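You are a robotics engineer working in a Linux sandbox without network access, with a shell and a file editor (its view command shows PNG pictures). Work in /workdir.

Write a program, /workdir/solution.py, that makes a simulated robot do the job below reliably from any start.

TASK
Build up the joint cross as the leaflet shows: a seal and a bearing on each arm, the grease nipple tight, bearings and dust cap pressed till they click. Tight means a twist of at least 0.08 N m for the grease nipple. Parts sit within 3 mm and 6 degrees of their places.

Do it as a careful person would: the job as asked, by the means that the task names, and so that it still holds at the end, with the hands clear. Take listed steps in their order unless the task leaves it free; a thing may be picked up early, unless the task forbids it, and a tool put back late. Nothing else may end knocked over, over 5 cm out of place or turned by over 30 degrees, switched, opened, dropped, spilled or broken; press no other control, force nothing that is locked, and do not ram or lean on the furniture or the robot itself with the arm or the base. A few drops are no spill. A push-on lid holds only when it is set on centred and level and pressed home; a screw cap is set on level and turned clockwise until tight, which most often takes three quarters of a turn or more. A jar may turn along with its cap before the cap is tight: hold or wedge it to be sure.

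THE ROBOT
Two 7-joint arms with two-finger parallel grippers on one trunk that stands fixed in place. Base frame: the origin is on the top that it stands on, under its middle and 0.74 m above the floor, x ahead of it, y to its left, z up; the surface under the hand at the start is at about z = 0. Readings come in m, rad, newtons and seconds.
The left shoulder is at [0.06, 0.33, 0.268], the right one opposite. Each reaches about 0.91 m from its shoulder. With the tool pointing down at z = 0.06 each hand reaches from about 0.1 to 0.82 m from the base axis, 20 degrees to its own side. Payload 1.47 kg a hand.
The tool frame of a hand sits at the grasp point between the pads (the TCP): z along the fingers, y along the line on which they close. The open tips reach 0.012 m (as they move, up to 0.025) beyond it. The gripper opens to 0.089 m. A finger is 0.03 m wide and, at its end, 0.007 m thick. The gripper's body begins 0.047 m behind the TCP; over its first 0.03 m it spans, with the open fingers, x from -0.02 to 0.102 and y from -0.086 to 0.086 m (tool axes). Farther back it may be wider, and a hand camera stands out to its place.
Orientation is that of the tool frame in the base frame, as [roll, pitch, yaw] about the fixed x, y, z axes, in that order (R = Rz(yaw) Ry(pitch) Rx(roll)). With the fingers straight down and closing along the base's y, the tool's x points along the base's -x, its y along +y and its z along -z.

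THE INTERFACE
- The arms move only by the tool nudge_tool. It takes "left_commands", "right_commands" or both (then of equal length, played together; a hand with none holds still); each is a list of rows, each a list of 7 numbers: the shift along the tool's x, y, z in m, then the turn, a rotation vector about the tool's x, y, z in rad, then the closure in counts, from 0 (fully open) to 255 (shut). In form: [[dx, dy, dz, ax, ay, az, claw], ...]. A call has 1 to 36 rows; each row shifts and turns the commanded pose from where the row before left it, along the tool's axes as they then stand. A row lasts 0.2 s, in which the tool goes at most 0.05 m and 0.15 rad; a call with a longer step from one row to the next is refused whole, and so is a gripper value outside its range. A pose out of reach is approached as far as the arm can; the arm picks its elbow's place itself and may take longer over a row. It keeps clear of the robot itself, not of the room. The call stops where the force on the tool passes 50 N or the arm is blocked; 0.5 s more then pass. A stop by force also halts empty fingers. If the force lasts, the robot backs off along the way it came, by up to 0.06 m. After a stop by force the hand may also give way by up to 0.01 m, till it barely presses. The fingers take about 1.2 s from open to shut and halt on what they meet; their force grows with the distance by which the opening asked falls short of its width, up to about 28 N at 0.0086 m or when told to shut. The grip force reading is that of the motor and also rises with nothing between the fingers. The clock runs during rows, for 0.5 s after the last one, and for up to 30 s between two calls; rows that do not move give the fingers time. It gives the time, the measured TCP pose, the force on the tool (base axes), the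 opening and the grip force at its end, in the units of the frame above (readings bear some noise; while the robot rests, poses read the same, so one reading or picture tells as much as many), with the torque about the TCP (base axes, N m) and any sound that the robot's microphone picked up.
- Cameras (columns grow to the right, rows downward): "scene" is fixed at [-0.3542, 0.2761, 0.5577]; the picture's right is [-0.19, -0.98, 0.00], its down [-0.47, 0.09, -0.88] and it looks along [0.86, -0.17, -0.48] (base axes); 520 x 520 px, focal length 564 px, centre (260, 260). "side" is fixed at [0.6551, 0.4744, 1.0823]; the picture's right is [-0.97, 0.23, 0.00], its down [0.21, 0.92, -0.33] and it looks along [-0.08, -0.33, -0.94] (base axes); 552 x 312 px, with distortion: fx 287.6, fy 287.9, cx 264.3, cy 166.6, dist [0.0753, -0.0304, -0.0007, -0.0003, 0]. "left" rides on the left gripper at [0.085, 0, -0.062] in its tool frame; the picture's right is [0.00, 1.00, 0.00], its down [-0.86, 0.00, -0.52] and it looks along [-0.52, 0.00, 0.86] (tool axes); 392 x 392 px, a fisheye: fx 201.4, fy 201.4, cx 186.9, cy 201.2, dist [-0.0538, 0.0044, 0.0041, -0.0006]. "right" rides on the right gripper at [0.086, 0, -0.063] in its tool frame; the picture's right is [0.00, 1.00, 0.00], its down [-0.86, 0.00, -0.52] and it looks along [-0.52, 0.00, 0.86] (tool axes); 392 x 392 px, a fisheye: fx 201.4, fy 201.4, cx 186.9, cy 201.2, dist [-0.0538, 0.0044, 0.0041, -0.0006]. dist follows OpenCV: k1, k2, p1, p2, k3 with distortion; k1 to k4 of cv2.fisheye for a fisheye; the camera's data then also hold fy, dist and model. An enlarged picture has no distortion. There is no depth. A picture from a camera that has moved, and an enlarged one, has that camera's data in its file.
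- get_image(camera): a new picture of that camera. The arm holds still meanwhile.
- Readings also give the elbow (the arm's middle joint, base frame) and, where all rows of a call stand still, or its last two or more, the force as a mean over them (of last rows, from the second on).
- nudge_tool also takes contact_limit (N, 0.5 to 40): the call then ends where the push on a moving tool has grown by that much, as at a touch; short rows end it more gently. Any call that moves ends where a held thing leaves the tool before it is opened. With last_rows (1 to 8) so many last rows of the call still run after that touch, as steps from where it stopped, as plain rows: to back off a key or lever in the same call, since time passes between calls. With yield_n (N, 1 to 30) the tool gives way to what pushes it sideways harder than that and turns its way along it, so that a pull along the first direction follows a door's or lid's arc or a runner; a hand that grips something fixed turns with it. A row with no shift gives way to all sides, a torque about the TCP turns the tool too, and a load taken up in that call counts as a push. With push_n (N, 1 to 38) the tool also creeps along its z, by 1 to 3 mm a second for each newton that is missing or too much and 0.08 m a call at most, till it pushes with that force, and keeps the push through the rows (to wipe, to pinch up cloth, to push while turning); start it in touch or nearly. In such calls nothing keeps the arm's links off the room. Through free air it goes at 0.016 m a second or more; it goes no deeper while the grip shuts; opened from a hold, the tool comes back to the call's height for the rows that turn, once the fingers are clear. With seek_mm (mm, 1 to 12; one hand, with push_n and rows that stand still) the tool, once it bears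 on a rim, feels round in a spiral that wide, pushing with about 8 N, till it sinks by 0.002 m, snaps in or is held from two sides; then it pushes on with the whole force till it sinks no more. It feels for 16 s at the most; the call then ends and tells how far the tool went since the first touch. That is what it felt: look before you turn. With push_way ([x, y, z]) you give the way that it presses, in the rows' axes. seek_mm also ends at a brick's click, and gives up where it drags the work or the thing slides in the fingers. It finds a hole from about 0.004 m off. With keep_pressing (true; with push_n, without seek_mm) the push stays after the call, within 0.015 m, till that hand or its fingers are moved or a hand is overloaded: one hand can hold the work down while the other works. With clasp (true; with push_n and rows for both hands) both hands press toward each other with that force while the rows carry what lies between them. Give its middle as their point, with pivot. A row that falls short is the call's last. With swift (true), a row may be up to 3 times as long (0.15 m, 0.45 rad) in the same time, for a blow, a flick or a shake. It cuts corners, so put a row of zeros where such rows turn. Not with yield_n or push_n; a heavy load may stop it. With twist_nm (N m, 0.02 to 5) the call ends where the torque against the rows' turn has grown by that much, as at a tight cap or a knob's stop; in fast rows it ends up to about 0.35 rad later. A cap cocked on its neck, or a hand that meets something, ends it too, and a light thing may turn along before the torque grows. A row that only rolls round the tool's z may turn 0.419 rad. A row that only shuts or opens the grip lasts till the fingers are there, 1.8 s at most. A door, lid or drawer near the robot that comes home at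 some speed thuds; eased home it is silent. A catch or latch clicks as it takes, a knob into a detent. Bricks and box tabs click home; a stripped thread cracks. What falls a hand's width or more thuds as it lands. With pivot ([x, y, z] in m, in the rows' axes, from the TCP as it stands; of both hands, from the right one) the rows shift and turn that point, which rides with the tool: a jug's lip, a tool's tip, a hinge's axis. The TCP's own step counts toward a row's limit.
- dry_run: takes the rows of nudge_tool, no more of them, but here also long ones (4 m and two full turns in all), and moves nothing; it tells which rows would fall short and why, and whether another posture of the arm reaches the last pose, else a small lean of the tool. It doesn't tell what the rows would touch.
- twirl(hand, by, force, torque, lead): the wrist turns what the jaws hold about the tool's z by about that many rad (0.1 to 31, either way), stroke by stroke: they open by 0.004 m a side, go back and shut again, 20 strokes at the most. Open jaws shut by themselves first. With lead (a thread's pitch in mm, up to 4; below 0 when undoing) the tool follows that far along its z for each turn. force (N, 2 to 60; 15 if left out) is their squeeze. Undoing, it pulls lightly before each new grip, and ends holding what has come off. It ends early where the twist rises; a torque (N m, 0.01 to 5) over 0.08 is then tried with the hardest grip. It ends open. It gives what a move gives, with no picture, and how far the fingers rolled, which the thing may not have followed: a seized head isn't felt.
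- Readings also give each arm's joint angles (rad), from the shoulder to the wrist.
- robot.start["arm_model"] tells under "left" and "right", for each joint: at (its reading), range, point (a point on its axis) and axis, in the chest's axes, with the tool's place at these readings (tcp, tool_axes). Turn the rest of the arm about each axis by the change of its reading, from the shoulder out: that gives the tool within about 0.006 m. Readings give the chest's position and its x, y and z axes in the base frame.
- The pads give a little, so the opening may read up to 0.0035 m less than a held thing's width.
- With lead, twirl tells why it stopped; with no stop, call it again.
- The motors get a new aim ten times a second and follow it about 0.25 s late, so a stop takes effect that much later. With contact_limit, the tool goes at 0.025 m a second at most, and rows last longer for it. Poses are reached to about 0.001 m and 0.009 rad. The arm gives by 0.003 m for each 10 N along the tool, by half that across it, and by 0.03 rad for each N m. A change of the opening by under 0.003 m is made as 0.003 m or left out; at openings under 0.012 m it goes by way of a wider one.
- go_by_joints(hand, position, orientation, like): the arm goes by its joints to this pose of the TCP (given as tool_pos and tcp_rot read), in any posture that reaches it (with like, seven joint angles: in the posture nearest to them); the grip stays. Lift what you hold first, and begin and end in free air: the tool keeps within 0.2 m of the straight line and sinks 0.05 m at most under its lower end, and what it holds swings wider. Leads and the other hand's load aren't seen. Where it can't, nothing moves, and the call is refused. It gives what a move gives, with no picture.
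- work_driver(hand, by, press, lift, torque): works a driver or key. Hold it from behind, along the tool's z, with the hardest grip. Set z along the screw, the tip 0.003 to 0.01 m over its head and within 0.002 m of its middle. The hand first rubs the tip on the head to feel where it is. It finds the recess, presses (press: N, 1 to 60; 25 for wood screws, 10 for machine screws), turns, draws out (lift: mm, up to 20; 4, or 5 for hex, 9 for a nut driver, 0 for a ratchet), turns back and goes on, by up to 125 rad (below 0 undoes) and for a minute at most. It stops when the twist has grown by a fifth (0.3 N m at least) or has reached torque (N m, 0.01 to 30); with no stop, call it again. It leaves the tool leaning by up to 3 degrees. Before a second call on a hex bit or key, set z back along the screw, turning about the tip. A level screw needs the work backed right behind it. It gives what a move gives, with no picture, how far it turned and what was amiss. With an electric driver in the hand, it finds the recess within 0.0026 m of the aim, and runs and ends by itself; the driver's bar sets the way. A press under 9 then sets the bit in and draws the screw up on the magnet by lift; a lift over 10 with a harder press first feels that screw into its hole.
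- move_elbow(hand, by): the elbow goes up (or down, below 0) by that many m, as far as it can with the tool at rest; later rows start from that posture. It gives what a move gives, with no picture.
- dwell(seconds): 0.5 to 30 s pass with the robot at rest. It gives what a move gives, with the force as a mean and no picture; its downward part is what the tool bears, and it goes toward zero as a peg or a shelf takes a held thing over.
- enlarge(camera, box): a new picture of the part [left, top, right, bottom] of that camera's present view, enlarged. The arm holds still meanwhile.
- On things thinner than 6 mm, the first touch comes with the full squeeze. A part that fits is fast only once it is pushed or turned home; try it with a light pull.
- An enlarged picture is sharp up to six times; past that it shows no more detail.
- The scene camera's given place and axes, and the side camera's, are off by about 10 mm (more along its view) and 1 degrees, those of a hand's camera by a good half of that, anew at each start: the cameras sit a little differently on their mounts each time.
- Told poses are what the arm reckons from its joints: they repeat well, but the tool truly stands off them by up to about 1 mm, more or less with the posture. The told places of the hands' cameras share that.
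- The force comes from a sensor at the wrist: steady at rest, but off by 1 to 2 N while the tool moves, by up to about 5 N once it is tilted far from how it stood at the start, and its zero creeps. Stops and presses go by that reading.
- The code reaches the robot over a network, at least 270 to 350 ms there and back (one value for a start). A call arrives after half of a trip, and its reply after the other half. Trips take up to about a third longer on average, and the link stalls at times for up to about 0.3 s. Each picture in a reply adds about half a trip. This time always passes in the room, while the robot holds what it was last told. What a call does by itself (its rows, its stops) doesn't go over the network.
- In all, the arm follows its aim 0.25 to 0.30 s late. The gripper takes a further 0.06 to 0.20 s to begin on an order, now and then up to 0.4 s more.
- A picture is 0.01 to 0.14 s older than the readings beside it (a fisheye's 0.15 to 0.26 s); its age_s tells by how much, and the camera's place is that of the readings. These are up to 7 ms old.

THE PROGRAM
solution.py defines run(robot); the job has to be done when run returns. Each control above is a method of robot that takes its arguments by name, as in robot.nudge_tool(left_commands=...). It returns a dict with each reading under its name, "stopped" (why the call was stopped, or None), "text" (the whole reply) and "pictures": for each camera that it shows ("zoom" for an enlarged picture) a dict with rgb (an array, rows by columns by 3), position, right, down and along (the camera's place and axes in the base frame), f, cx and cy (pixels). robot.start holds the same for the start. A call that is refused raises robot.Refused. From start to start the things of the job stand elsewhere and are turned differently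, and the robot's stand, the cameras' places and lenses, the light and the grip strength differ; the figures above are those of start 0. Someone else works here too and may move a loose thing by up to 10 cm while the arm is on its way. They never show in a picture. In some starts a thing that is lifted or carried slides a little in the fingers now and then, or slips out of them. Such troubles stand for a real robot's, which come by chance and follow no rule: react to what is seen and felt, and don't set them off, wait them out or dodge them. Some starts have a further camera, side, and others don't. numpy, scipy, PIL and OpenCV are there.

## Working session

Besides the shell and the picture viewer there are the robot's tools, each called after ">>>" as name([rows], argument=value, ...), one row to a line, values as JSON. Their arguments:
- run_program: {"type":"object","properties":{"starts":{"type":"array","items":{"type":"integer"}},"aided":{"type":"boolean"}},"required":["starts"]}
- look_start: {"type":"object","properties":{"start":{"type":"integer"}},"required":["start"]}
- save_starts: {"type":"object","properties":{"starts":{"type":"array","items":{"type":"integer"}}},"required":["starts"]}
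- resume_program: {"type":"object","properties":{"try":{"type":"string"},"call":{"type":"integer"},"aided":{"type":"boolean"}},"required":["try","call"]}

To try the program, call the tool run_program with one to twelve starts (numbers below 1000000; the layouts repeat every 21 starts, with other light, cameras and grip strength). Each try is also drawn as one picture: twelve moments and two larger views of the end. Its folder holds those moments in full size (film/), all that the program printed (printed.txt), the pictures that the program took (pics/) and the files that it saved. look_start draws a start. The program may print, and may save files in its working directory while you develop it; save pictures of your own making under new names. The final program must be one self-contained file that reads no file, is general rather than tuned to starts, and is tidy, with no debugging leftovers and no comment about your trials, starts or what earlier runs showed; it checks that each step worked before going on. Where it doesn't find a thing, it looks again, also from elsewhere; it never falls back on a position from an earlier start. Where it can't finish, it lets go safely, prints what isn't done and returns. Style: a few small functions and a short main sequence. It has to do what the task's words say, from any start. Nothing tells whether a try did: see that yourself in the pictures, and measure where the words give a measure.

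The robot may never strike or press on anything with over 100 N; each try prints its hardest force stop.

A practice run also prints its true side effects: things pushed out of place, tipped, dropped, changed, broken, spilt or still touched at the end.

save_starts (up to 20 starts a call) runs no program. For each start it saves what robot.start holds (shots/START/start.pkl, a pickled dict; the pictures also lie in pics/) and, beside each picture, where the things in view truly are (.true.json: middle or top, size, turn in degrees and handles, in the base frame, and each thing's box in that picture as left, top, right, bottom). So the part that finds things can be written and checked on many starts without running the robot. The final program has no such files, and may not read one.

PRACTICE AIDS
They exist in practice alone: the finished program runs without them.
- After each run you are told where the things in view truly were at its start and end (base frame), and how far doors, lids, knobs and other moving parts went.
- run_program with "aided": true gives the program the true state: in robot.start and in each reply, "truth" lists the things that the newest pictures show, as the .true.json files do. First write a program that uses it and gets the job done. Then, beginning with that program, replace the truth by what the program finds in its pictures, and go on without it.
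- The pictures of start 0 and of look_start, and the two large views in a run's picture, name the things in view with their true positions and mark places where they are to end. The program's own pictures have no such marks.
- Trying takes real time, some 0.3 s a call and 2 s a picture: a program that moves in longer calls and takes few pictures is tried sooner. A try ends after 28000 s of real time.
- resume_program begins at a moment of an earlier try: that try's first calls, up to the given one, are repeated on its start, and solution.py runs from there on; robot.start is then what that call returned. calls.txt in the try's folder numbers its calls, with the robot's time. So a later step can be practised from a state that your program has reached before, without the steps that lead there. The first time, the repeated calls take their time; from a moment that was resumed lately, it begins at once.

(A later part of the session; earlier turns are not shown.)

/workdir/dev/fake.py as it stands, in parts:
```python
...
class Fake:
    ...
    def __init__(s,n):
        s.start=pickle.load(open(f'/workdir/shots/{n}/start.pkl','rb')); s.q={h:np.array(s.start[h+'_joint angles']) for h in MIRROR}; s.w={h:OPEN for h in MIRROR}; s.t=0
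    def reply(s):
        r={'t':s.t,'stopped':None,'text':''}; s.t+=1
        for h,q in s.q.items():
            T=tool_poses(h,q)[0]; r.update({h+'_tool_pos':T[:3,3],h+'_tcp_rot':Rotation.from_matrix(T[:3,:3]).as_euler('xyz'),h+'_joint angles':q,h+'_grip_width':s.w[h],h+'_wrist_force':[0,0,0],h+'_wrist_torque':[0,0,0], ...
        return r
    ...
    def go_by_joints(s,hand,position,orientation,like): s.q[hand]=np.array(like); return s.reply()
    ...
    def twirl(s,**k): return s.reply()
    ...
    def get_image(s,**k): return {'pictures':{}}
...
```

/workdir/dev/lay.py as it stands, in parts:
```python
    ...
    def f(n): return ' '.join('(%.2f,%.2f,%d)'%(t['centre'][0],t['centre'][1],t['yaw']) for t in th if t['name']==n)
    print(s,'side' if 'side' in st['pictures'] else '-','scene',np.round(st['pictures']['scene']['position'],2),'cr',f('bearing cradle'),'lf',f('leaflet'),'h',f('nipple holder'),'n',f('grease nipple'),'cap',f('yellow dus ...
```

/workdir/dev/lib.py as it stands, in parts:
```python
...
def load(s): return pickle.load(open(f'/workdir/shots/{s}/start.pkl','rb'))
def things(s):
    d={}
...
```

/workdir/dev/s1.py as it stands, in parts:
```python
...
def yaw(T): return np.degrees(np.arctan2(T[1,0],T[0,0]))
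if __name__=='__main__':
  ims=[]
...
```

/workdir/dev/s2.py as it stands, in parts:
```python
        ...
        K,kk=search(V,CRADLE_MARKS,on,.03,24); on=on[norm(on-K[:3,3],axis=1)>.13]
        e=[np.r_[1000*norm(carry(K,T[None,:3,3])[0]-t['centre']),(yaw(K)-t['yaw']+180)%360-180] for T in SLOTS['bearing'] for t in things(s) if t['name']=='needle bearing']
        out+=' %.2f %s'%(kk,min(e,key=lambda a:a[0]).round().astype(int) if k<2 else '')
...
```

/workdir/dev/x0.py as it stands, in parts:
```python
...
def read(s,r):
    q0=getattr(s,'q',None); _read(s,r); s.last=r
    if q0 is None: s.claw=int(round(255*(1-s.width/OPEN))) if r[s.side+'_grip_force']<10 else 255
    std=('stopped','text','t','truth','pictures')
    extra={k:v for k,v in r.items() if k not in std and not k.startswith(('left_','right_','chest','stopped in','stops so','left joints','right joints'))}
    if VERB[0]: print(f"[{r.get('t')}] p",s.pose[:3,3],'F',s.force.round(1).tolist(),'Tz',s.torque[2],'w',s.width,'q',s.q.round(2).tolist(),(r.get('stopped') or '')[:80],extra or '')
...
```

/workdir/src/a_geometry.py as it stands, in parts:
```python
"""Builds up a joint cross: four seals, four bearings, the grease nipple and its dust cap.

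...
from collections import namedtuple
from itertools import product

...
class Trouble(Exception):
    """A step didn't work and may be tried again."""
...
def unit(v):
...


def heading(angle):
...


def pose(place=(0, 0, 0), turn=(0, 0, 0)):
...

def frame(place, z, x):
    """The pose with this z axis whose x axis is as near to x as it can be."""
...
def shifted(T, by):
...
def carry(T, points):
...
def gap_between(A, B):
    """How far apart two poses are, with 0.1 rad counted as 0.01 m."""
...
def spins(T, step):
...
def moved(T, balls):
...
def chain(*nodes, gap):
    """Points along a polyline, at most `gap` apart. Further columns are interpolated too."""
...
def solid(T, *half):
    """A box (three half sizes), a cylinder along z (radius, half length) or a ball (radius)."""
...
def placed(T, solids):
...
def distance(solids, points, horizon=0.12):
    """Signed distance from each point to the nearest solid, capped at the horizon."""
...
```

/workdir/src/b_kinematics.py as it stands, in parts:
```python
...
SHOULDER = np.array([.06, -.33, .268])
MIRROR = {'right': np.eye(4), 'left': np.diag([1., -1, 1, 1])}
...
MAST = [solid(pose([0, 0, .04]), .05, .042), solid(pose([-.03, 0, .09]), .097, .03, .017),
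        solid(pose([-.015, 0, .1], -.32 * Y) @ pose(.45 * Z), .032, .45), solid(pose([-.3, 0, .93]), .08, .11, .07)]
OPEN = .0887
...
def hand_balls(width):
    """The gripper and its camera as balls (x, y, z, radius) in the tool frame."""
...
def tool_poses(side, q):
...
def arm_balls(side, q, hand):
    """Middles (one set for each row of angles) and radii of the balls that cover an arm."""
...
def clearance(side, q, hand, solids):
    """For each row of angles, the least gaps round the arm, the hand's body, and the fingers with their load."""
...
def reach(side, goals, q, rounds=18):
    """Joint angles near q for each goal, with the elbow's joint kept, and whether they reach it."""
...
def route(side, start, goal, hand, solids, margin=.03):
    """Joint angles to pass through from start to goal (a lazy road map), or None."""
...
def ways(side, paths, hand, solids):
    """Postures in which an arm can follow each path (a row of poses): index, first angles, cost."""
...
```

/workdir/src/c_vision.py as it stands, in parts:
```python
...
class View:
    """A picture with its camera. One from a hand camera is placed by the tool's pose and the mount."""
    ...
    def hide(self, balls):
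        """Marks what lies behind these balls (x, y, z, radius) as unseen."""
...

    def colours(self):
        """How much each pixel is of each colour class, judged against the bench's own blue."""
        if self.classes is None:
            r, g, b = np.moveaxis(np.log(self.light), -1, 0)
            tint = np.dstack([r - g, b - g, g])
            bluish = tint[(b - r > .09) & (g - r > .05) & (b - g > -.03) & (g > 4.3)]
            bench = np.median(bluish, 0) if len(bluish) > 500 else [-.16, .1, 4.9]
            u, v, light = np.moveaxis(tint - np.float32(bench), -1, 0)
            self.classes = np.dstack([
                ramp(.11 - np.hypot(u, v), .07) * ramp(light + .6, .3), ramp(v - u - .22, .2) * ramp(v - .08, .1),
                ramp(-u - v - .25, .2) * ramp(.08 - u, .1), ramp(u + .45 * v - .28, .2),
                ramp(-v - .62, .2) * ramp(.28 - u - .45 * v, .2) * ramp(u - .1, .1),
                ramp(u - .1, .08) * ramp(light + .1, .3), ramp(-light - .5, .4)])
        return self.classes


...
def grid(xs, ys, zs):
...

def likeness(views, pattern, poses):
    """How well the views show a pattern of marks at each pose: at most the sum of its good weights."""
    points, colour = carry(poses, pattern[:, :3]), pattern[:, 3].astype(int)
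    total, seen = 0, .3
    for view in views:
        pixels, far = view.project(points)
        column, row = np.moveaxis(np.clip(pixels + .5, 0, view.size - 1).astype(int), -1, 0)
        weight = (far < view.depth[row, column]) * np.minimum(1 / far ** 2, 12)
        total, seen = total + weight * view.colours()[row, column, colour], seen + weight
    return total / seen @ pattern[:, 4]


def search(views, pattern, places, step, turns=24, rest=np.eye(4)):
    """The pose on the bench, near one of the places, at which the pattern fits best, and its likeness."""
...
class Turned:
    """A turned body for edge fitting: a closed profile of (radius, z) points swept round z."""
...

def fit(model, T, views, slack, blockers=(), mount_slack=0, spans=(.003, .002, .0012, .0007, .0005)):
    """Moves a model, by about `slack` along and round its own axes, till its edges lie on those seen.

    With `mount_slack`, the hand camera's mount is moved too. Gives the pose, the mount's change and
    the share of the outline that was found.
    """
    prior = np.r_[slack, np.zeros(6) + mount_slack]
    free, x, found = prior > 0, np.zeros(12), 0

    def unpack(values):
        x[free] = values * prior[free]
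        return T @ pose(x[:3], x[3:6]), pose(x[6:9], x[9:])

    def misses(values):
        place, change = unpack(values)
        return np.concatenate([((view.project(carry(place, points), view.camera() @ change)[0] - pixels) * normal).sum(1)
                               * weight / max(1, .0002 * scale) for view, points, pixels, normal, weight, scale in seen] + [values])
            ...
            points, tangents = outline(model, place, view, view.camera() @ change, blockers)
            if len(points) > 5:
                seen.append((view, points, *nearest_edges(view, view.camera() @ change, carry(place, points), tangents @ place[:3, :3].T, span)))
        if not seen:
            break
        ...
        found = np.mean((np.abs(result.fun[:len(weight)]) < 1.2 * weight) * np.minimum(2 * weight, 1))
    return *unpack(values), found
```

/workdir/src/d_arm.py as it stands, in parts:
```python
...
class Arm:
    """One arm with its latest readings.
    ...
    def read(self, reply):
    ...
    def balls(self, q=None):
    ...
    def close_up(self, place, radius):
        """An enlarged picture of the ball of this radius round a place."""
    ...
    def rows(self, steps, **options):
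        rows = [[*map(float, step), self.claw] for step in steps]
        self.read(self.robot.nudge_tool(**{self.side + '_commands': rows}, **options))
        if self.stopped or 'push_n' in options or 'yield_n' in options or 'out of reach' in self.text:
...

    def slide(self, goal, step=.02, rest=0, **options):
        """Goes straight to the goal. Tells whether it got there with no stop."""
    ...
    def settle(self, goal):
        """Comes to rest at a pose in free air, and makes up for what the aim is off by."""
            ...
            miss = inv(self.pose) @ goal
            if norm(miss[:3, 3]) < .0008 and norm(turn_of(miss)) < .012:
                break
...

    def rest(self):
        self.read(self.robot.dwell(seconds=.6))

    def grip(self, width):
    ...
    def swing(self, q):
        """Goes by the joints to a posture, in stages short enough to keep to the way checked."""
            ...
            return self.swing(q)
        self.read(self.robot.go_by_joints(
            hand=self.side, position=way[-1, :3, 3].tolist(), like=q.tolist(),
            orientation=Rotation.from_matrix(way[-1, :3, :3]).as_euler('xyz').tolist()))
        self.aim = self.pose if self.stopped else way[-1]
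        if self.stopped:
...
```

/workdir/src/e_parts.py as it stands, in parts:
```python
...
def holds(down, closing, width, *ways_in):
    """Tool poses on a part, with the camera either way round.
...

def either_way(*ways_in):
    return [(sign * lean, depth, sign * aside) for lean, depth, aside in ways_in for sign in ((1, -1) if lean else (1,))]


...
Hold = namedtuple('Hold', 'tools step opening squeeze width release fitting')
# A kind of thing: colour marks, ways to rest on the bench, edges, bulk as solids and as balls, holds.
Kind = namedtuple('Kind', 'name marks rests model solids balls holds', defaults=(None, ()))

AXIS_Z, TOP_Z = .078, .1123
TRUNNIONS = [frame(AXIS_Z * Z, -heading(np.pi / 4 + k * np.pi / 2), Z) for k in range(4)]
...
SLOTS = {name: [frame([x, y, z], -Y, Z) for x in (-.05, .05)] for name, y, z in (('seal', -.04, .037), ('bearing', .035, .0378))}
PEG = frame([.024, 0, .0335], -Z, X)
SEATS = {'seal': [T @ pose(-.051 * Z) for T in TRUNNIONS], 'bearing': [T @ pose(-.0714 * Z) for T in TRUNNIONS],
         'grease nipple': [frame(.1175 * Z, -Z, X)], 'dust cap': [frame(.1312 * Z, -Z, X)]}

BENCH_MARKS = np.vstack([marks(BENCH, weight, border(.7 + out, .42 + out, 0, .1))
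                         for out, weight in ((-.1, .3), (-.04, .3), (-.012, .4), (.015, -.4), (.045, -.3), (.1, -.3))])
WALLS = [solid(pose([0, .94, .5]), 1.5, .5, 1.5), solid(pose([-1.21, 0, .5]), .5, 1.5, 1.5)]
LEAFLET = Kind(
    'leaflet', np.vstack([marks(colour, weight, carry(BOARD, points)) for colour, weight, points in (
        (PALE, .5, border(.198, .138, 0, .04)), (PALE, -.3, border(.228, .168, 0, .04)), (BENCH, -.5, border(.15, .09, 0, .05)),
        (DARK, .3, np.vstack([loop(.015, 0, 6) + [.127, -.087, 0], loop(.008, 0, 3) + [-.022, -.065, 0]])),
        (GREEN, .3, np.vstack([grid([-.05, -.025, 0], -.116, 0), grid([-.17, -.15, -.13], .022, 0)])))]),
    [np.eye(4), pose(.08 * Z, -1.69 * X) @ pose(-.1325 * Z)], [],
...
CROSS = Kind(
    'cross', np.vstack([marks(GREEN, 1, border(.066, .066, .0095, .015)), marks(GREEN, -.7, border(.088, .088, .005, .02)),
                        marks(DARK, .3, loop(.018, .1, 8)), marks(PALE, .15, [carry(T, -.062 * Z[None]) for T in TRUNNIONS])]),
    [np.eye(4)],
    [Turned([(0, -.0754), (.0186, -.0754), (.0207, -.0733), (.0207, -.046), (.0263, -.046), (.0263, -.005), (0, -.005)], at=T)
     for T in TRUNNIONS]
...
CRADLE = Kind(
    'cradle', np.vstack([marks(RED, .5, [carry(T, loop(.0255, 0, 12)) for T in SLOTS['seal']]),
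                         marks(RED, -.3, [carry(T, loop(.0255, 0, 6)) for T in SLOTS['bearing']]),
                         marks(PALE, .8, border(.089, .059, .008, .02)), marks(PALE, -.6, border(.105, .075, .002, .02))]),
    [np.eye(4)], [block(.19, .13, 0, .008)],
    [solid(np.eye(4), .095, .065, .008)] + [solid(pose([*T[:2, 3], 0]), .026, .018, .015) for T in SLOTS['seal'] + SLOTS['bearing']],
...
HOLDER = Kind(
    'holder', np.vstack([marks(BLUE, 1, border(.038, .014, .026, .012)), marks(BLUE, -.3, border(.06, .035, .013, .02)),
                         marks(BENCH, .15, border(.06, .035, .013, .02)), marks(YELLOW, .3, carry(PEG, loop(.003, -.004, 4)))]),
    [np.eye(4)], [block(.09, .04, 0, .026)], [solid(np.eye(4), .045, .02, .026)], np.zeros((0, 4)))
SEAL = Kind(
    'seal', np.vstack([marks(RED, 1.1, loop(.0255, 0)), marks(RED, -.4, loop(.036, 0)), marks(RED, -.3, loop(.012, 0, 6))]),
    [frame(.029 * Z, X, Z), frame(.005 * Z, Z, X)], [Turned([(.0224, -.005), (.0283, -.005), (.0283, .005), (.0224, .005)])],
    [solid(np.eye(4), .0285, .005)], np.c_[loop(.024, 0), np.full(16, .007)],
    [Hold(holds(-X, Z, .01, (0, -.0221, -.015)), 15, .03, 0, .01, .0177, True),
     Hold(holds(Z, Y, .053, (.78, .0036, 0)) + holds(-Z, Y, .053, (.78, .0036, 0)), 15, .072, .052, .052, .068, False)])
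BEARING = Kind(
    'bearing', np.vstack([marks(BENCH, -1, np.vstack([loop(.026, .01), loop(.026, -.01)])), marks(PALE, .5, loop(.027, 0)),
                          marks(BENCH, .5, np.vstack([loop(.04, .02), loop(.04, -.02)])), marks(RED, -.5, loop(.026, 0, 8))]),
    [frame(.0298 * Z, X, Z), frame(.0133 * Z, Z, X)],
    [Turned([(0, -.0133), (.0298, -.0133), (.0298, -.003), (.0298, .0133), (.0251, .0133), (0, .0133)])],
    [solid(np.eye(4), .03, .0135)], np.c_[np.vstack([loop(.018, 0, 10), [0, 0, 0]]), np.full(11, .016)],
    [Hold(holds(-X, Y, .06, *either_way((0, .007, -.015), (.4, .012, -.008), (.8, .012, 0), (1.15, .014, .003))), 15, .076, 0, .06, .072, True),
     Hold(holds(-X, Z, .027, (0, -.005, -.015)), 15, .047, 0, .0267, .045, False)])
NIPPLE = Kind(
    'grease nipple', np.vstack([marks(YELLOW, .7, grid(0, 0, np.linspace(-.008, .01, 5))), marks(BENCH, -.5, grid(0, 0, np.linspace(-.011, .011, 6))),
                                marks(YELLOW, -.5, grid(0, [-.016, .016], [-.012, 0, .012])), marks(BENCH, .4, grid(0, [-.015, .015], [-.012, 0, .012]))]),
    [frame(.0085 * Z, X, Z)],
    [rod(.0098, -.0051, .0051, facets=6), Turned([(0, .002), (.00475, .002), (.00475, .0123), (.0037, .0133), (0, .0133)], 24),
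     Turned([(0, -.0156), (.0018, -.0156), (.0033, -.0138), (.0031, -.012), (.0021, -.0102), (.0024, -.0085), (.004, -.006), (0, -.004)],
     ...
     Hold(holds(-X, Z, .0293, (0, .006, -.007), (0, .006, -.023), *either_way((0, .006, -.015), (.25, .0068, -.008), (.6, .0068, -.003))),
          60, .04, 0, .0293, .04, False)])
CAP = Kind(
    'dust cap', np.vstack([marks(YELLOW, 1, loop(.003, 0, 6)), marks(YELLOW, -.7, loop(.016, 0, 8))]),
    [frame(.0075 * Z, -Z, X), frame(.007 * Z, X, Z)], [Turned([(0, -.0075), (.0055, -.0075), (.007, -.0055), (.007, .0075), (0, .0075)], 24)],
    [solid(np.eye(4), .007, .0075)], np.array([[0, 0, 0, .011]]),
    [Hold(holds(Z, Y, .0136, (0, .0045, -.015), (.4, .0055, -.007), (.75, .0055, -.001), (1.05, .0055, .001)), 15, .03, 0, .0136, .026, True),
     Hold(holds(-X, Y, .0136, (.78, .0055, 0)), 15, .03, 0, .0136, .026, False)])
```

```bash
cd /workdir; python - <<'E'
s=open('src/c_vision.py').read()
s=s.replace('''def fit(model, T, views, slack, blockers=(), mount_slack=0, spans=(.003, .002, .0012, .0007, .0005)):
    """Moves a model, by about `slack` along and round its own axes, till its edges lie on those seen.

    With `mount_slack`, the hand camera's mount is moved too. Gives the pose, the mount's change and
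    the share of the outline that was found.
    """
    prior = np.r_[slack, np.zeros(6) + mount_slack]
    free, x, found = prior > 0, np.zeros(12), 0
''','''def fit(model, T, views, slack, blockers=(), axes=np.eye(4), mount_slack=0, spans=(.003, .002, .0012, .0007, .0005)):
    """Moves a model, by about `slack` along and round the given axes, till its edges lie on those seen.

    With `mount_slack`, the hand camera's mount is moved too. Gives the pose, the mount's change and
    the share of the outline that was found.
    """
    prior, pivot = np.r_[slack, np.zeros(6) + mount_slack], shifted(axes, T[:3, 3] - axes[:3, 3])
    free, x, found, own = prior > 0, np.zeros(12), 0, inv(pivot) @ T
''').replace("return T @ pose(x[:3], x[3:6]), pose(x[6:9], x[9:])","return pivot @ pose(x[:3], x[3:6]) @ own, pose(x[6:9], x[9:])")
s=s.replace('''    return *unpack(values), found
''','''    return *unpack(values), found


def best_fit(model, guesses, views, slack, blockers, axes=np.eye(4)):
    """The best fit from several guesses, which are then scattered if none is good: pose and share found."""
    random, fits = np.random.default_rng(0), []
    for scatter in (0, 1, 1, 1.5, 1.5, 2, 2, 2.5, 2.5):
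        for T in guesses:
            pivot, off = shifted(axes, T[:3, 3] - axes[:3, 3]), scatter * random.normal(size=6) * slack
            fits.append(fit(model, pivot @ pose(off[:3], off[3:]) @ inv(pivot) @ T, views, slack, blockers, axes)[::2])
        if max(found for _, found in fits) > .6:
            break
    return max(fits, key=lambda item: item[1])
''')
s=s.replace('''def likeness(''','''def disc(middle, radius, step):
    span = np.arange(-radius, radius + step / 2, step)
    places = grid(span, span, 0)
    return places[norm(places, axis=1) < radius + step / 2] + middle


def likeness(''')
open('src/c_vision.py','w').write(s)

s=open('src/d_arm.py').read()
s=s.replace("if norm(miss[:3, 3]) < .0008 and","if norm(miss[:3, 3]) < .0005 and")
s=s.replace('''        self.read(self.robot.go_by_joints(
            hand=self.side, position=way[-1, :3, 3].tolist(), like=q.tolist(),
            orientation=Rotation.from_matrix(way[-1, :3, :3]).as_euler('xyz').tolist()))
''','''        self.read(self.robot.go_by_joints(
            hand=self.side, position=way[-1, :3, 3].tolist(), like=q.tolist(),
            orientation=Rotation.from_matrix(way[-1, :3, :3]).as_euler('xyz').tolist()))
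''')
s=s.replace('''    def rest(self):''','''    def holding(self):
        return self.part is not None and abs(self.width - self.hold.width) < .0042

    def rest(self):''')
open('src/d_arm.py','w').write(s)

s=open('src/e_parts.py').read()
s=s.replace('''# A kind of thing: colour marks, ways to rest on the bench, edges, bulk as solids and as balls, holds.
Kind = namedtuple('Kind', 'name marks rests model solids balls holds', defaults=(None, ()))
''','''# How a part goes on: its seats on the cross, how far short of one it is let go, how far it has gone on
# by then, and the tool poses, opening and force with which empty fingers drive it home.
Joint = namedtuple('Joint', 'seats short depth tools opening force')
# A kind of thing: colour marks, ways to rest on the bench, edges, and its bulk as solids and as balls.
Kind = namedtuple('Kind', 'name marks rests model solids balls holds joint', defaults=((), None))
''')
a=s.index("SEATS = {"); b=s.index("\nBENCH_MARKS")
s=s[:a]+s[b:]
s=s.replace('''15, .072, .052, .052, .068, False)])''','''15, .072, .052, .052, .068, False)],
    Joint([T @ pose(-.051 * Z) for T in TRUNNIONS], .013, .0164, holds(-X, Y, .0447, (0, .0054, -.035)), .0447, 8))''')
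s=s.replace('''15, .047, 0, .0267, .045, False)])''','''15, .047, 0, .0267, .045, False)],
    Joint([T @ pose(-.0714 * Z) for T in TRUNNIONS], 0, .0173, holds(-X, Y, 0, (0, .006, -.0433)), 0, 34))''')
s=s.replace('''          60, .04, 0, .0293, .04, False)])''','''          60, .04, 0, .0293, .04, False)],
    Joint([frame(.1175 * Z, -Z, X)], .004, .0042, holds(Z, Y, .018, (0, -.001, -.015))[:1], .03, 0))''')
s=s.replace('''15, .03, 0, .0136, .026, False)])''','''15, .03, 0, .0136, .026, True)],
    Joint([frame(.1312 * Z, -Z, X)], 0, .0094, holds(Z, Y, 0, (0, -.0075, -.015))[:1], 0, 22))''')
open('src/e_parts.py','w').write(s)
E
cat > src/f_job.py <<'E'


# ---------------------------------------------------------------- the room, and finding things in it

class Thing:
    """A thing where it was last seen (None while held or lost). It may ride on a stand or be in a seat."""

    def __init__(self, kind, place=None, stand=None):
        self.kind, self.pose, self.stand = kind, place, stand
        self.seat, self.done, self.failures = None, False, 0


class Job:
    """The robot with what is known of the bench and the things on it. One arm works at a time."""

    def __init__(self, robot):
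        self.robot, self.arms = robot, [Arm(robot, side) for side in MIRROR]
        self.arm = self.bench = self.cross = None
        self.things, self.random = [], np.random.default_rng(0)

    def of_kind(self, kind):
        return [thing for thing in self.things if thing.kind is kind]

    def other(self, arm):
        return self.arms[arm is self.arms[0]]

    def clutter(self, *but):
        return [item for thing in self.things if thing.pose is not None and thing not in but
                for item in placed(thing.pose, thing.kind.solids)]

    def solids(self, arm, *but, parked=False):
        """All that an arm has to keep off."""
        other = self.other(arm)
        return (MAST + placed(self.bench, WALLS) + self.clutter(*but)
                + [solid(pose(ball[:3]), ball[3] + .015) for ball in other.balls(other.parking if parked else None) if ball[3] > .015])

    def places(self, step, margin=.02):
        return carry(self.bench, grid(np.arange(margin - .7, .7 - margin, step), np.arange(margin - .42, .42 - margin, step), 0))

    def view(self, picture, arm=None):
        view = View(picture, arm)
        view.hide(np.vstack([each.balls() for each in self.arms] + [chain((0, 0, .04, .055), (-.015, 0, .1, .03), (-.3, 0, .95, .03), gap=.03)]))
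        return view

    def look(self, camera):
        arm = next((arm for arm in self.arms if arm.side == camera), None)
        return self.view(self.robot.get_image(camera=camera)['pictures'][camera], arm)

    def spot(self, kind, views, places, step, but=None, rests=None):
        """Where the colours of a kind of thing show best, with the known things covered: pose and likeness."""
        known = [moved(thing.pose, thing.kind.balls) for thing in self.things if thing.pose is not None
                 and thing is not but and (but is None or thing.stand is not but and thing is not but.stand)]
        views = [view.without(np.vstack(known + [np.zeros((0, 4))])) for view in views]
        return max((search(views, kind.marks, places, step, 23, rest) for rest in rests or kind.rests), key=lambda item: item[1])

    def track(self, thing, views):
        """Follows a thing, with all that rides on it, as far as it may have been moved. Tells whether it shows."""
        old = thing.pose
        new, score = self.spot(thing.kind, views, disc(old[:3, 3], .125, .012 if len(thing.kind.marks) > 60 else .007), .01, thing,
                               [shifted(old, old[:3, 3] * [-1, -1, 0])])
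        about = shifted(pose(turn=np.pi * Z) @ shifted(new, -new[:3, 3]), new[:3, 3])
        if gap_between(about, old) < gap_between(new, old) and not thing.kind is HOLDER:
            new = about
        if score > .45:
            for each in self.things:
                if each is thing or each.stand is thing:
                    each.pose = new @ inv(old) @ each.pose
        return score > .45

    # ------------------------------------------------------------ getting about

    def travel(self, arm, q):
        """Takes an arm to a posture through free air. Tells whether a way was found."""
        nodes = route(arm.side, arm.q, q, arm.hand(), self.solids(arm))
        try:
            for node in [] if nodes is None else nodes[1:]:
                arm.swing(node)
        except self.robot.Refused:
            return False
        return nodes is not None

    def go(self, arm, paths, width=None, but=(), costs=0):
        """Takes an arm to the start of the easiest of these paths, and gives that path's index."""
        index, q, cost = ways(arm.side, paths, hand_balls(arm.width if width is None else width), self.solids(arm, *but))
        cost = cost + (costs + np.zeros(len(paths)))[index] + .08 * norm(q - arm.q, axis=1)
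        for _ in range(min(len(cost), 5)):
            best = np.argmin(cost)
            if self.travel(arm, q[best]):
                return index[best]
            cost = cost + 2 * np.exp(-norm(q - q[best], axis=1))
        raise Trouble(f'the {arm.side} arm finds no way')

    def watch(self, arm, place, far, leans=(0, .3, -.3, .6, -.6, .9, -.9), shun=()):
        """Points a hand camera at a place from that far off, if it can from other sides than those to shun."""
        paths, costs = [], []
        for lean, yaw in product(leans, np.arange(0, 6.2, .52)):
            T = frame((0, 0, 0), -Z, heading(yaw)) @ pose(turn=lean * Y)
            camera = T @ arm.mount
            paths.append([shifted(T, place - far * camera[:3, 2] - camera[:3, 3])])
            costs.append(abs(lean - leans[0]) + sum(np.exp(2 * (heading(yaw) @ old[:3, 0] - 1)) for old in shun))
        self.go(arm, paths, costs=np.array(costs))
        arm.rest()

    def choose_parking(self, arm):
        """A posture well clear of the room, the work and the other arm."""
        q = self.random.uniform([-2.9, -1.2, -.3, .7, -.3, .5, 0], [2.9, .3, .3, 2.7, .3, 1.9, 0], (800, 7)) + arm.q * [0, 0, 0, 0, 0, 0, 1]
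        q = q[clearance(arm.side, q, arm.hand(), self.solids(arm)).min(1) > .035]
        busy = [solid(pose(thing.pose[:3, 3] * [1, 1, 0]), .1, .55) for thing in self.things if thing.kind in (CROSS, CRADLE)]
        busy.append(solid(pose(carry(MIRROR[self.other(arm).side], SHOULDER[None])[0]), .25))
        middles = arm_balls(arm.side, q, arm.hand()[-6:])[0]
        room = distance(busy, middles, .4).mean(1) + .1 * np.minimum(middles[:, -6:, 2].min(1), .35)
        return q[np.argsort(.012 * norm(q - arm.q, axis=1) - room)]

    def engage(self, arm):
        """Sets an arm to work, with the other one out of its way."""
        if arm is not self.arm:
            other = self.other(arm)
            if not any(self.travel(other, q) for q in [other.parking, *self.choose_parking(other)[:30:6]]):
                raise Trouble(f'the {other.side} arm cannot make way')
            other.parking, self.arm = other.q, arm
        if arm.cross is None:
            self.calibrate(arm)
        self.cross.pose = arm.cross

    # ------------------------------------------------------------ measuring

    def cross_model(self):
        """The edges of the cross with its bearings, and the bulk of the other things."""
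        firm = [part for part in self.of_kind(BEARING) if part.done]
        return (CROSS.model + [Turned(BEARING_PROFILE, at=BEARING.joint.seats[part.seat]) for part in firm], self.clutter(self.cross, *firm))

    def calibrate(self, arm):
        """Measures the cross and the hand camera's true place together, from several sides."""
        views, (model, blockers) = [], self.cross_model()
        for turn in range(10):
            far, lean = ((.3, 0), (.18, .1), (.26, .6), (.18, -.1), (.22, .35))[turn % 5]
            middle = self.cross.pose[:3, 3] + .06 * Z
            self.watch(arm, middle, far + .02, (lean, lean + .25, lean - .25), [view.tool for view in views])
            views.append(arm.close_up(middle, .125))
            if turn == 0:
                self.track(self.cross, [self.look(arm.side)])
            if turn >= 4:
                cross, change, found = fit(model, self.cross.pose, views, [.01, .01, .001, 0, 0, .05], blockers,
                                           mount_slack=[.006, .006, .01, .015, .015, .015],
                                           spans=(.008, .006, .004, .003, .002, .0012, .0007, .0005, .0005))
                if found > .5:
                    arm.cross, arm.mount = cross, arm.mount @ change
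                    return
        raise Trouble('the cross cannot be measured')

    def survey(self):
        """Finds the bench with its walls, the leaflet, the cross and the cradles in the first pictures."""
        arms = {arm.side: arm for arm in self.arms}
        views = [self.view(picture, arms.get(camera)) for camera, picture in self.robot.start['pictures'].items()]
        span = np.arange(-.6, .61, .1)
        self.bench = search(views, BENCH_MARKS, grid(span, span, 0), .1, 35)[0]
        leaflet = self.spot(LEAFLET, views, self.places(.05, .1), .05)[0]
        # The wall is on the long side where the leaflet stands, and no camera is behind it.
        across = carry(inv(self.bench), np.array([leaflet[:3, 3]] + [view.camera()[:3, 3] for view in views]))[:, 1]
        if across[0] - (across[1:] - across[1:].clip(-.5, .5)).sum() < 0:
            self.bench = self.bench @ pose(turn=np.pi * Z)
        self.cross = Thing(CROSS)
        self.things += [Thing(LEAFLET, leaflet), self.cross]
        self.cross.pose = self.spot(CROSS, views, self.places(.03, .08), .03)[0]
        for _ in range(2):
            place, score = self.spot(CRADLE, views, self.places(.03, .08), .03)
            self.things.append(Thing(CRADLE, place if score > .55 else None))
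        for arm in self.arms:
            arm.parking = self.choose_parking(arm)[0]

    def seek(self, thing, near):
        """Looks for a thing all over the bench: with the cameras as they stand, then from one place after another."""
        arm, step = self.arm, .03 if thing.kind is CRADLE else .008
        spots = self.places(.26, .16)
        for spot in [near, *spots[np.argsort(norm(spots - near, axis=1))]]:
            try:
                self.watch(arm, spot, .42, shun=[arm.pose])
            except Trouble:
                continue
            place, score = self.spot(thing.kind, [self.look(arm.side)], self.places(step), step, thing)
            if score > .6:
                thing.pose = place
                return
        raise Trouble(f'the {thing.kind.name} is nowhere to be seen')

    def sight(self, arm, part):
        """Measures a loose part from where the hand is. It counts as lost if it doesn't show."""
        self.track(part.stand or part, [self.look(arm.side)])
        guesses = [part.pose] if part.stand or part.kind is SEAL else [part.pose, part.pose @ pose(turn=np.pi * X)]
        view = arm.close_up(part.pose[:3, 3], bulk(part.kind) + .016)
        place, found = best_fit(part.kind.model, guesses, [view], [.003, .003, .0007, .015, .015, .06], self.clutter(part))
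        part.pose, part.stand = (place, part.stand) if found > .42 else (None, None)
E
cat > src/g_steps.py <<'E'


# ---------------------------------------------------------------- choosing how to handle a part

def pick_path(T):
    return [T @ pose(-.08 * Z), T @ pose(-.04 * Z), T, shifted(T, .07 * Z)]


def place_path(T, run_up):
    return [shifted(T, .06 * Z - run_up), shifted(T, -run_up), T, T @ pose(-.06 * Z)]


def tilt(T):
    return np.arccos(np.clip(-T[2, 2], -1, 1))


def free_seats(job, kind):
    """The seats that a part of this kind can go to: index, pose at which it is let go, and run-up."""
    taken, joint = [part.seat for part in job.of_kind(kind)], kind.joint
    seats = [(k, job.cross.pose @ seat @ pose(-joint.short * Z)) for k, seat in enumerate(joint.seats) if k not in taken]
    return [(k, T, (joint.depth + .013) * T[:3, 2]) for k, T in seats]


def free_rests(job, part, arm):
    """Handy places to set a part down: the stand, the pose and the run-up."""
    others = [thing.pose[:3, 3] for thing in job.of_kind(part.kind) if thing.pose is not None]
    if part.kind.name in SLOTS:
        slots = [(cradle, cradle.pose @ slot) for cradle in job.of_kind(CRADLE) for slot in SLOTS[part.kind.name]]
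        return [(cradle, T, -.03 * Z) for cradle, T in slots if all(norm(T[:3, 3] - other) > .05 for other in others)]
    places = job.places(.04, .1)
    far = norm(places - carry(MIRROR[arm.side], SHOULDER[None] * [1, 1, 0]), axis=1)
    room = distance(job.solids(arm, part, parked=True), places + .02 * Z, .14) - .3 * np.abs(far - .48)
    return [(None, pose(place, yaw * Z) @ part.kind.rests[0], -.03 * Z)
            for place in places[np.argsort(-room)[:12:4]] for yaw in np.arange(0, 6.2, .8)]


def deliveries(goals, held, step):
    """Tool paths that bring a part, held in this way, to one of the goals: paths, goals and costs."""
    found = [(place_path(T @ inv(held), goal[2]), goal) for goal in goals for T in spins(goal[1], step) if tilt(T @ inv(held)) < 1.6]
    return [path for path, _ in found], [goal for _, goal in found], np.array([.7 * tilt(path[2]) for path, _ in found])


def plan(job, part):
    """The best arm, hold and tool pose on the part for taking it on; None if there is none."""
    best, least = None, np.inf
    choices = [(1.5 * (job.arm not in (arm, None)) + 2.5 * (not hold.fitting), arm, hold) for arm in job.arms for hold in part.kind.holds]
    for extra, arm, hold in sorted(choices, key=lambda choice: choice[0]):
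        if extra > least:
            break
        solids = job.solids(arm, part, parked=True)
        goals = free_seats(job, part.kind) if hold.fitting else free_rests(job, part, arm)
        picks = []
        for tool in hold.tools:
            tools = [T @ tool for T in spins(np.eye(4), hold.step) if tilt(part.pose @ T @ tool) < 1.25]
            if tools:
                index, _, cost = ways(arm.side, [pick_path(part.pose @ T) for T in tools], hand_balls(hold.opening), solids)
                cost = cost + [.7 * tilt(part.pose @ tools[k]) for k in index] + part.failures * job.random.uniform(0, .5, len(cost))
                picks += [(extra + cost.min(), tools[index[cost.argmin()]])] if len(cost) else []
        for cost, tool in sorted(picks, key=lambda pick: pick[0]):
            paths, _, costs = deliveries(goals, inv(tool), 30)
            if paths and cost + costs.min() + .5 < least:
                index, _, more = ways(arm.side, paths, hand_balls(hold.release), solids)
                if len(index) and cost + (more + costs[index]).min() < least:
                    best, least = (arm, hold, tool), cost + (more + costs[index]).min()
    return best


# ---------------------------------------------------------------- handling a part

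def take(arm, part, hold, tool):
    """Grips a part that has just been measured, and lifts it."""
    above, _, there, lifted = pick_path(part.pose @ tool)
    arm.settle(above)
    if not arm.slide(there, step=.005, rest=2, contact_limit=10):
        raise Trouble(f'the fingers met something on their way to the {part.kind.name}')
    arm.grip(hold.squeeze)
    arm.part, arm.hold, arm.held = part, hold, inv(tool)
    if not arm.holding():
        arm.part = None
        arm.grip(hold.opening)
        raise Trouble(f'the fingers missed the {part.kind.name}')
    part.pose = part.stand = None
    arm.slide(lifted, step=.008)


def fetch(job, part):
    """Takes up a part so that it can be fitted. One that lies awkwardly is first moved to a handier place."""
    for _ in range(6):
        if part.pose is None:
            job.seek(part, job.cross.pose[:3, 3])
        choice, expected = plan(job, part), part.pose
        if choice is None:
            arm = min(job.arms, key=lambda arm: norm(carry(MIRROR[arm.side], SHOULDER[None]) - expected[:3, 3]))
            job.engage(arm)
            job.watch(arm, expected[:3, 3], .28)
            job.sight(arm, part)
            if part.pose is not None and gap_between(expected, part.pose) < .001:
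                raise Trouble(f'no hand can get at the {part.kind.name}')
            continue
        arm, hold, tool = choice
        job.engage(arm)
        arm.grip(hold.opening)
        job.go(arm, [pick_path(expected @ tool)], but=[part])
        arm.rest()
        job.sight(arm, part)
        if part.pose is None or gap_between(expected, part.pose) > .04:
            continue
        if len(ways(arm.side, [pick_path(part.pose @ tool)], hand_balls(hold.opening), job.solids(arm, part))[0]):
            take(arm, part, hold, tool)
            if hold.fitting:
                return arm
            set_down(job, arm)
    raise Trouble(f'the {part.kind.name} could not be taken up')


def bring(job, arm, goals):
    """Carries the held part to the run-up of the easiest goal, and gives that goal."""
    paths, goals, costs = deliveries(goals, arm.held, 15)
    if not paths or not arm.holding():
        raise Trouble(f'the {arm.part.kind.name} cannot be carried on')
    best = job.go(arm, paths, arm.hold.release, costs=costs)
    if not arm.slide(paths[best][1], step=.005, rest=3, contact_limit=12):
        raise Trouble(f'the {arm.part.kind.name} did not get to its place')
    return goals[best]


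def measure_held(job, arm, goal):
    """Measures how the part lies in the fingers, and gives the picture, which shows the way to the goal too."""
    kind, place = arm.part.kind, arm.pose @ arm.held
    view = arm.close_up(.7 * place[:3, 3] + .3 * goal[:3, 3], bulk(kind) + .025)
    guesses = spins(place, 30)[:2 if kind is NIPPLE else 1]
    place, found = best_fit(kind.model, guesses, [view], [.002, .0003, .002, .01, .06, .01], job.clutter(), arm.pose)
    if found < .4 or not arm.holding():
        raise Trouble(f'the {kind.name} is not in the fingers as it should be')
    arm.held = inv(arm.pose) @ place
    return view


def lined_up(arm, goal):
    """The tool pose that puts the held part on the goal, turned no more than that takes."""
    return frame(goal[:3, 3], goal[:3, 2], (arm.pose @ arm.held)[:3, 0]) @ inv(arm.held)


def let_go(arm):
    part, part.pose = arm.part, arm.pose @ arm.held
    arm.part = None
    arm.grip(arm.hold.release)
    arm.slide(arm.aim @ pose(-.06 * Z), step=.008, rest=3)


def set_down(job, arm):
    """Stands the held part in an empty slot or lays it on a free place of the bench."""
    part = arm.part
    stand, goal, run_up = bring(job, arm, free_rests(job, part, arm))
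    if stand:
        slot = inv(stand.pose) @ goal
        job.track(stand, [job.look(arm.side)])
        goal = stand.pose @ slot
    measure_held(job, arm, goal)
    there = lined_up(arm, goal)
    arm.settle(shifted(there, -run_up / 2))
    arm.slide(shifted(there, -.001 * Z), step=.001, contact_limit=5)
    let_go(arm)
    part.stand = stand


def put_on(job, arm):
    """Puts the held part on a free seat of the cross and lets go. Tells whether it clicked."""
    part, joint = arm.part, arm.part.kind.joint
    seat, goal, run_up = bring(job, arm, free_seats(job, part.kind))
    way = unit(run_up)
    for miss in (0, .0005, .001, .0015, .0015):
        view, (model, blockers) = measure_held(job, arm, goal), job.cross_model()
        cross, _, found = fit(model, job.cross.pose, [view], [.0007, .0007, .0005, 0, 0, 0],
                              blockers + placed(arm.pose @ arm.held, part.kind.solids), spans=(.0015, .001, .0007, .0005))
        aside = miss * unit(np.cross(way, job.random.normal(size=3))) + (found > .4) * (cross - job.cross.pose)[:3, 3]
        there = shifted(lined_up(arm, goal), aside)
        arm.settle(shifted(there, -(joint.depth + .003) * way))
        arm.slide(shifted(there, .002 * (part.kind is not SEAL) * way), step=.001, contact_limit=6)
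        if (there - arm.pose)[:3, 3] @ way < .5 * joint.depth and arm.holding():
            break
        arm.slide(shifted(there, -run_up), step=.005, rest=3)
    else:
        raise Trouble(f'the {part.kind.name} does not go on')
    clicked = 'snap' in arm.heard
    if not joint.short and not clicked:
        clicked = press(arm, shifted(there, .009 * way), joint.force - 6)
    let_go(arm)
    part.seat = seat
    return clicked


def press(arm, goal, force):
    """Pushes towards a pose up to a force and eases off again. Tells whether something clicked."""
    way = unit((goal - arm.aim)[:3, 3])
    arm.slide(goal, step=.001, contact_limit=force)
    clicked = 'snap' in arm.heard
    arm.aim = arm.pose
    arm.slide(shifted(arm.pose, -.001 * way))
    return clicked


def reach_seat(job, part):
    """Brings empty fingers in front of a part that is on the cross. Gives the arm and the tool's last pose."""
    joint = part.kind.joint
    seat = job.cross.pose @ joint.seats[part.seat]
    run_up = (joint.short + .012) * seat[:3, 2]
    paths = [place_path(T @ tool, run_up) for tool in joint.tools for T in spins(seat, 15) if tilt(T @ tool) < 1.3]
    for arm in (job.arm, job.other(job.arm)):
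        if len(ways(arm.side, paths, hand_balls(joint.opening), job.solids(arm, part, parked=True))[0]):
            job.engage(arm)
            arm.grip(joint.opening)
            path = paths[job.go(arm, paths, but=[part], costs=np.array([tilt(path[2]) for path in paths]))]
            return arm, [job.cross.pose @ inv(seat @ inv(joint.seats[part.seat])) @ T for T in path]
    raise Trouble(f'no hand can get at the {part.kind.name} on the cross')


def push_home(job, part):
    """Pushes a part on to its stop with empty fingers. Tells whether it clicked."""
    arm, (_, before, there, _) = reach_seat(job, part)
    way = unit((there - before)[:3, 3])
    if not arm.slide(before, step=.005, contact_limit=10):
        raise Trouble(f'the fingers met something in front of the {part.kind.name}')
    arm.settle(before)
    clicked = press(arm, shifted(there, (.002 + part.kind.joint.force / 3000) * way), part.kind.joint.force)
    arm.slide(shifted(there, -.008 * way), step=.004)
    arm.slide(arm.aim @ pose(-.06 * Z), step=.01, rest=3)
    return clicked


def screw_tight(job, part):
    """Turns the nipple in till the wrist feels the twist asked for. Tells whether it did."""
    arm, (_, before, there, _) = reach_seat(job, part)
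    arm.rest()
    short = short_of_seat(job, part)
    arm.settle(before)
    if not arm.slide(there, step=.002, rest=2, contact_limit=8):
        raise Trouble('the fingers met something round the grease nipple')
    tight = False
    for _ in range(4):
        if not tight:
            arm.read(job.robot.twirl(hand=arm.side, by=16, force=20, torque=.12, lead=1))
            tight = 'twist' in (arm.stopped or '')
    arm.aim = arm.pose
    arm.grip(part.kind.joint.opening)
    arm.slide(arm.aim @ pose(-.06 * Z), step=.01, rest=3)
    return tight


def short_of_seat(job, part):
    """Measures how far a part on the cross still is from home. It counts as lost if it doesn't show there."""
    kind, seat = part.kind, job.cross.pose @ part.kind.joint.seats[part.seat]
    view = job.arm.close_up(seat[:3, 3], bulk(kind) + .02)
    guesses = [T @ pose(-short * Z) for short in {0, kind.joint.short} for T in spins(seat, 20)[:3 if kind is NIPPLE else 1]]
    place, found = best_fit(kind.model, guesses, [view], [.0007, .0007, .004, .02, .02, .1], job.clutter(part), seat)
    if found < .35:
        part.pose = part.seat = None
        raise Trouble(f'the {kind.name} is no longer on the cross')
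    part.pose = place
    return (seat - place)[:3, 3] @ seat[:3, 2]


def mount(job, part):
    """Fits one part, or goes on with it, and checks that it is home."""
    fast = put_on(job, fetch(job, part)) if part.seat is None else False
    if part.kind is NIPPLE:
        fast = screw_tight(job, part)
    elif not fast:
        fast = push_home(job, part) or part.kind is SEAL
    if abs(short_of_seat(job, part)) > .002 or not fast:
        raise Trouble(f'the {part.kind.name} is not home')
    part.done = True


def recover(job):
    """Gets the working hand empty and into free air after a step that failed."""
    arm = job.arm
    arm.rest()
    arm.aim = arm.pose
    if arm.part and not arm.holding():
        arm.part = None
    back = [T for T in (arm.pose @ pose(-.05 * Z), shifted(arm.pose, .05 * Z))
            if len(ways(arm.side, [[T]], hand_balls(arm.width), job.solids(arm))[0])]
    if back:
        arm.slide(back[0], step=.005, contact_limit=15)
    if arm.part:
        set_down(job, arm)


# ---------------------------------------------------------------- the job

def take_stock(job):
    """Finds the parts: the rings in their cradles, the cap on its holder and the nipple."""
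    middle = job.cross.pose[:3, 3]
    job.engage(min(job.arms, key=lambda arm: abs(norm(carry(MIRROR[arm.side], SHOULDER[None]) - middle) - .5)))
    for cradle in job.of_kind(CRADLE):
        if cradle.pose is None:
            job.seek(cradle, middle)
        job.things += [Thing(kind, cradle.pose @ slot, cradle) for kind in (SEAL, BEARING) for slot in SLOTS[kind.name]]
    holder = Thing(HOLDER)
    job.seek(holder, middle)
    job.things += [holder, Thing(CAP, holder.pose @ PEG, holder), Thing(NIPPLE)]


def mount_all(job, kind):
    """Fits all parts of a kind, the nearest first. A part that gives trouble is tried again after the others."""
    def order(part):
        return part.failures, 0 if part.pose is None else norm((part.pose - job.cross.pose)[:2, 3])

    while True:
        left = [part for part in job.of_kind(kind) if not part.done]
        if not left:
            return
        part = min(left, key=order)
        try:
            mount(job, part)
        except Trouble as trouble:
            print(trouble)
            part.failures += 1
            recover(job)
            if part.failures > 4:
                raise


def run(robot):
    job = Job(robot)
    try:
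        job.survey()
        take_stock(job)
        for kind in (SEAL, BEARING, NIPPLE, CAP):
            mount_all(job, kind)
    except (Trouble, robot.Refused) as trouble:
        print('Stopped:', trouble)
    if job.arm:
        job.travel(job.arm, job.arm.parking)
    for kind in (SEAL, BEARING, NIPPLE, CAP):
        missing = len(kind.joint.seats) - sum(part.done for part in job.of_kind(kind))
        if missing:
            print(f'Not done: {missing} x {kind.name}')
E
python - <<'E'
s=open('/workdir/src/c_vision.py').read()
s=s.replace('''    def colours(self):''','''    def without(self, balls):
        self.colours()
        view = copy(self)
        view.depth = self.depth.copy()
        view.hide(balls)
        return view

    def colours(self):''')
open('/workdir/src/c_vision.py','w').write(s)
s=open('/workdir/src/a_geometry.py').read()
s=s.replace("from itertools","from copy import copy\nfrom itertools")
open('/workdir/src/a_geometry.py','w').write(s)
s=open('/workdir/src/e_parts.py').read()
s=s.replace("    [Turned([(0, -.0133), (.0298, -.0133), (.0298, -.003), (.0298, .0133), (.0251, .0133), (0, .0133)])],\n","    [Turned(BEARING_PROFILE)],\n")
s=s.replace("PEG = ","BEARING_PROFILE = [(0, -.0133), (.0298, -.0133), (.0298, -.003), (.0298, .0133), (.0251, .0133), (0, .0133)]\nPEG = ")
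s=s.replace("def either_way(",'''def bulk(kind):
    return (norm(kind.balls[:, :3], axis=1) + kind.balls[:, 3]).max()


def either_way(''')
open('/workdir/src/e_parts.py','w').write(s)
s=open('/workdir/src/f_job.py').read()
s=s.replace("thing.kind in (CROSS, CRADLE)]","thing.kind is not LEAFLET and thing.pose is not None]")
open('/workdir/src/f_job.py','w').write(s)
s=open('/workdir/src/g_steps.py').read()
s=s.replace('''    part, part.pose = arm.part, arm.pose @ arm.held
    arm.part = None''','''    arm.part.pose, arm.part = arm.pose @ arm.held, None''')
open('/workdir/src/g_steps.py','w').write(s)
E
```

```text
(no output)
```

```bash
cd /workdir/dev; cat > dry.py <<'E'
from lib import *
import traceback
class Fake:
    class Refused(Exception): pass
    def __init__(s,n):
        s.start=load(n); s.q={h:np.array(s.start[h+'_joint angles']) for h in MIRROR}; s.w={h:OPEN for h in MIRROR}; s.calls=0; s.low=9; s.job=None; s.notes=[]
    def reply(s,**k):
        r={'stopped':None,'text':'','heard':'snap',**k}; s.calls+=1
        for h,q in s.q.items():
            T=tool_poses(h,q)[0]; r.update({h+'_tool_pos':T[:3,3],h+'_tcp_rot':Rotation.from_matrix(T[:3,:3]).as_euler('xyz'),h+'_joint angles':q,h+'_grip_width':s.w[h],h+'_wrist_force':[0,0,0],h+'_wrist_torque':[0,0,0],h+'_grip_force':0})
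        return r
    def check(s,h,qs):
        arm=[a for a in s.job.arms if a.side==h][0]; g=clearance(h,np.array(qs),arm.hand(),s.job.solids(arm))[:,0].min(); s.low=min(s.low,g)
    def nudge_tool(s,**k):
        for h in MIRROR:
            rows=k.get(h+'_commands',[])
            if not rows: continue
            assert len(rows)<=36
            T=tool_poses(h,s.q[h])[0]
            for row in rows:
                assert norm(row[:3])<=.05 and norm(row[3:6])<=.15, row
                T=T@pose(row[:3],row[3:6])
            q,ok=reach(h,T[None],[s.q[h]]); s.q[h]=q[0]; s.w[h]=max(OPEN*(1-row[6]/255),s.hw); s.check(h,q)
            if not ok[0]: s.notes.append('OUT')
        return s.reply()
    hw=0
    def go_by_joints(s,hand,position,orientation,like): s.check(hand,np.linspace(s.q[hand],like,8)); s.q[hand]=np.array(like); return s.reply()
    def dwell(s,**k): return s.reply()
    def twirl(s,hand,**k):
        q=np.tile(s.q[hand],(24,1)); q[:,6]=np.linspace(-3,3,24); arm=s.job.arm
        s.notes.append('twirl%d'%(1000*clearance(hand,q,hand_balls(.03),s.job.solids(arm,*s.job.of_kind(NIPPLE)))[:,1].min())); return s.reply(stopped='twist')
    def enlarge(s,camera,**k): return {'pictures':{'zoom':s.start['pictures'][camera]}}
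    def get_image(s,camera): return {'pictures':{camera:s.start['pictures'][camera]}}
def true_pose(s,kind,near=None):
    th=things(s); nm={'seal':'red seal','bearing':'needle bearing','grease nipple':'grease nipple','dust cap':'yellow dust cap','holder':'yellow dust cap','cradle':'needle bearing'}[kind.name]
    c=[t for t in th if t['name']==nm]
    t=c[0] if near is None else min(c,key=lambda t:norm(t['centre']-near)); a=np.radians(t['yaw'])
    if kind is HOLDER: return pose(np.multiply(t['centre'],[1,1,0]),(a-np.pi/2)*Z)@pose(-.024*X)
    if kind is CAP: return frame([*t['centre'][:2],.0335],-Z,X)
    return frame([*t['centre'][:2],{'seal':.037,'bearing':.0378,'grease nipple':.0085}[kind.name]],heading(a-np.pi/2),Z)
fit=lambda model,T,*a,**k:(T,np.eye(4),1)
best_fit=lambda model,g,*a,**k:(g[0],1)
Job.track=lambda *a:True
def _seek(job,thing,near): job.watch(job.arm,near,.42,shun=[job.arm.pose]); thing.pose=true_pose(S,thing.kind)
Job.seek=_seek
def _sight(job,arm,part):
    arm.close_up(part.pose[:3,3],.04)
    if not getattr(part,'taken',0): part.pose=true_pose(S,part.kind,part.pose[:3,3])
Job.sight=_sight
_take,_let=take,let_go
def take(arm,part,hold,tool):
    F.notes.append('%s%s%d/%d'%(arm.side[0].upper(),part.kind.name[0],[h is hold for h in part.kind.holds].index(True),np.degrees(tilt(part.pose@tool)))); part.taken=1
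    g=arm.grip
    def gg(w): F.hw=hold.width; g(w)
    arm.grip=gg
    try: _take(arm,part,hold,tool)
    finally: del arm.grip
def let_go(arm): F.hw=0; F.notes[-1]+='>%d'%np.degrees(tilt(arm.pose)); _let(arm)
def short_of_seat(job,part): part.pose=job.cross.pose@part.kind.joint.seats[part.seat]; job.arm.close_up(part.pose[:3,3],.04); return 0
_init=Job.__init__
def _i(s,r): _init(s,r); r.job=s
Job.__init__=_i
if __name__=='__main__':
  for S in map(int,sys.argv[1:]):
    F=Fake(S); t=time.time()
    try: run(F)
    except Exception: traceback.print_exc()
    print(S,'t%d calls %d low %.3f'%(time.time()-t,F.calls,F.low),' '.join(F.notes),flush=True)
E
export OMP_NUM_THREADS=1 OPENBLAS_NUM_THREADS=1; timeout 500 python dry.py 0 2>&1 | tail -20
```

```text
Stopped: the cross cannot be measured
Not done: 4 x seal
Not done: 4 x bearing
Not done: 1 x grease nipple
Not done: 1 x dust cap
0 t15 calls 25 low -0.006 
```

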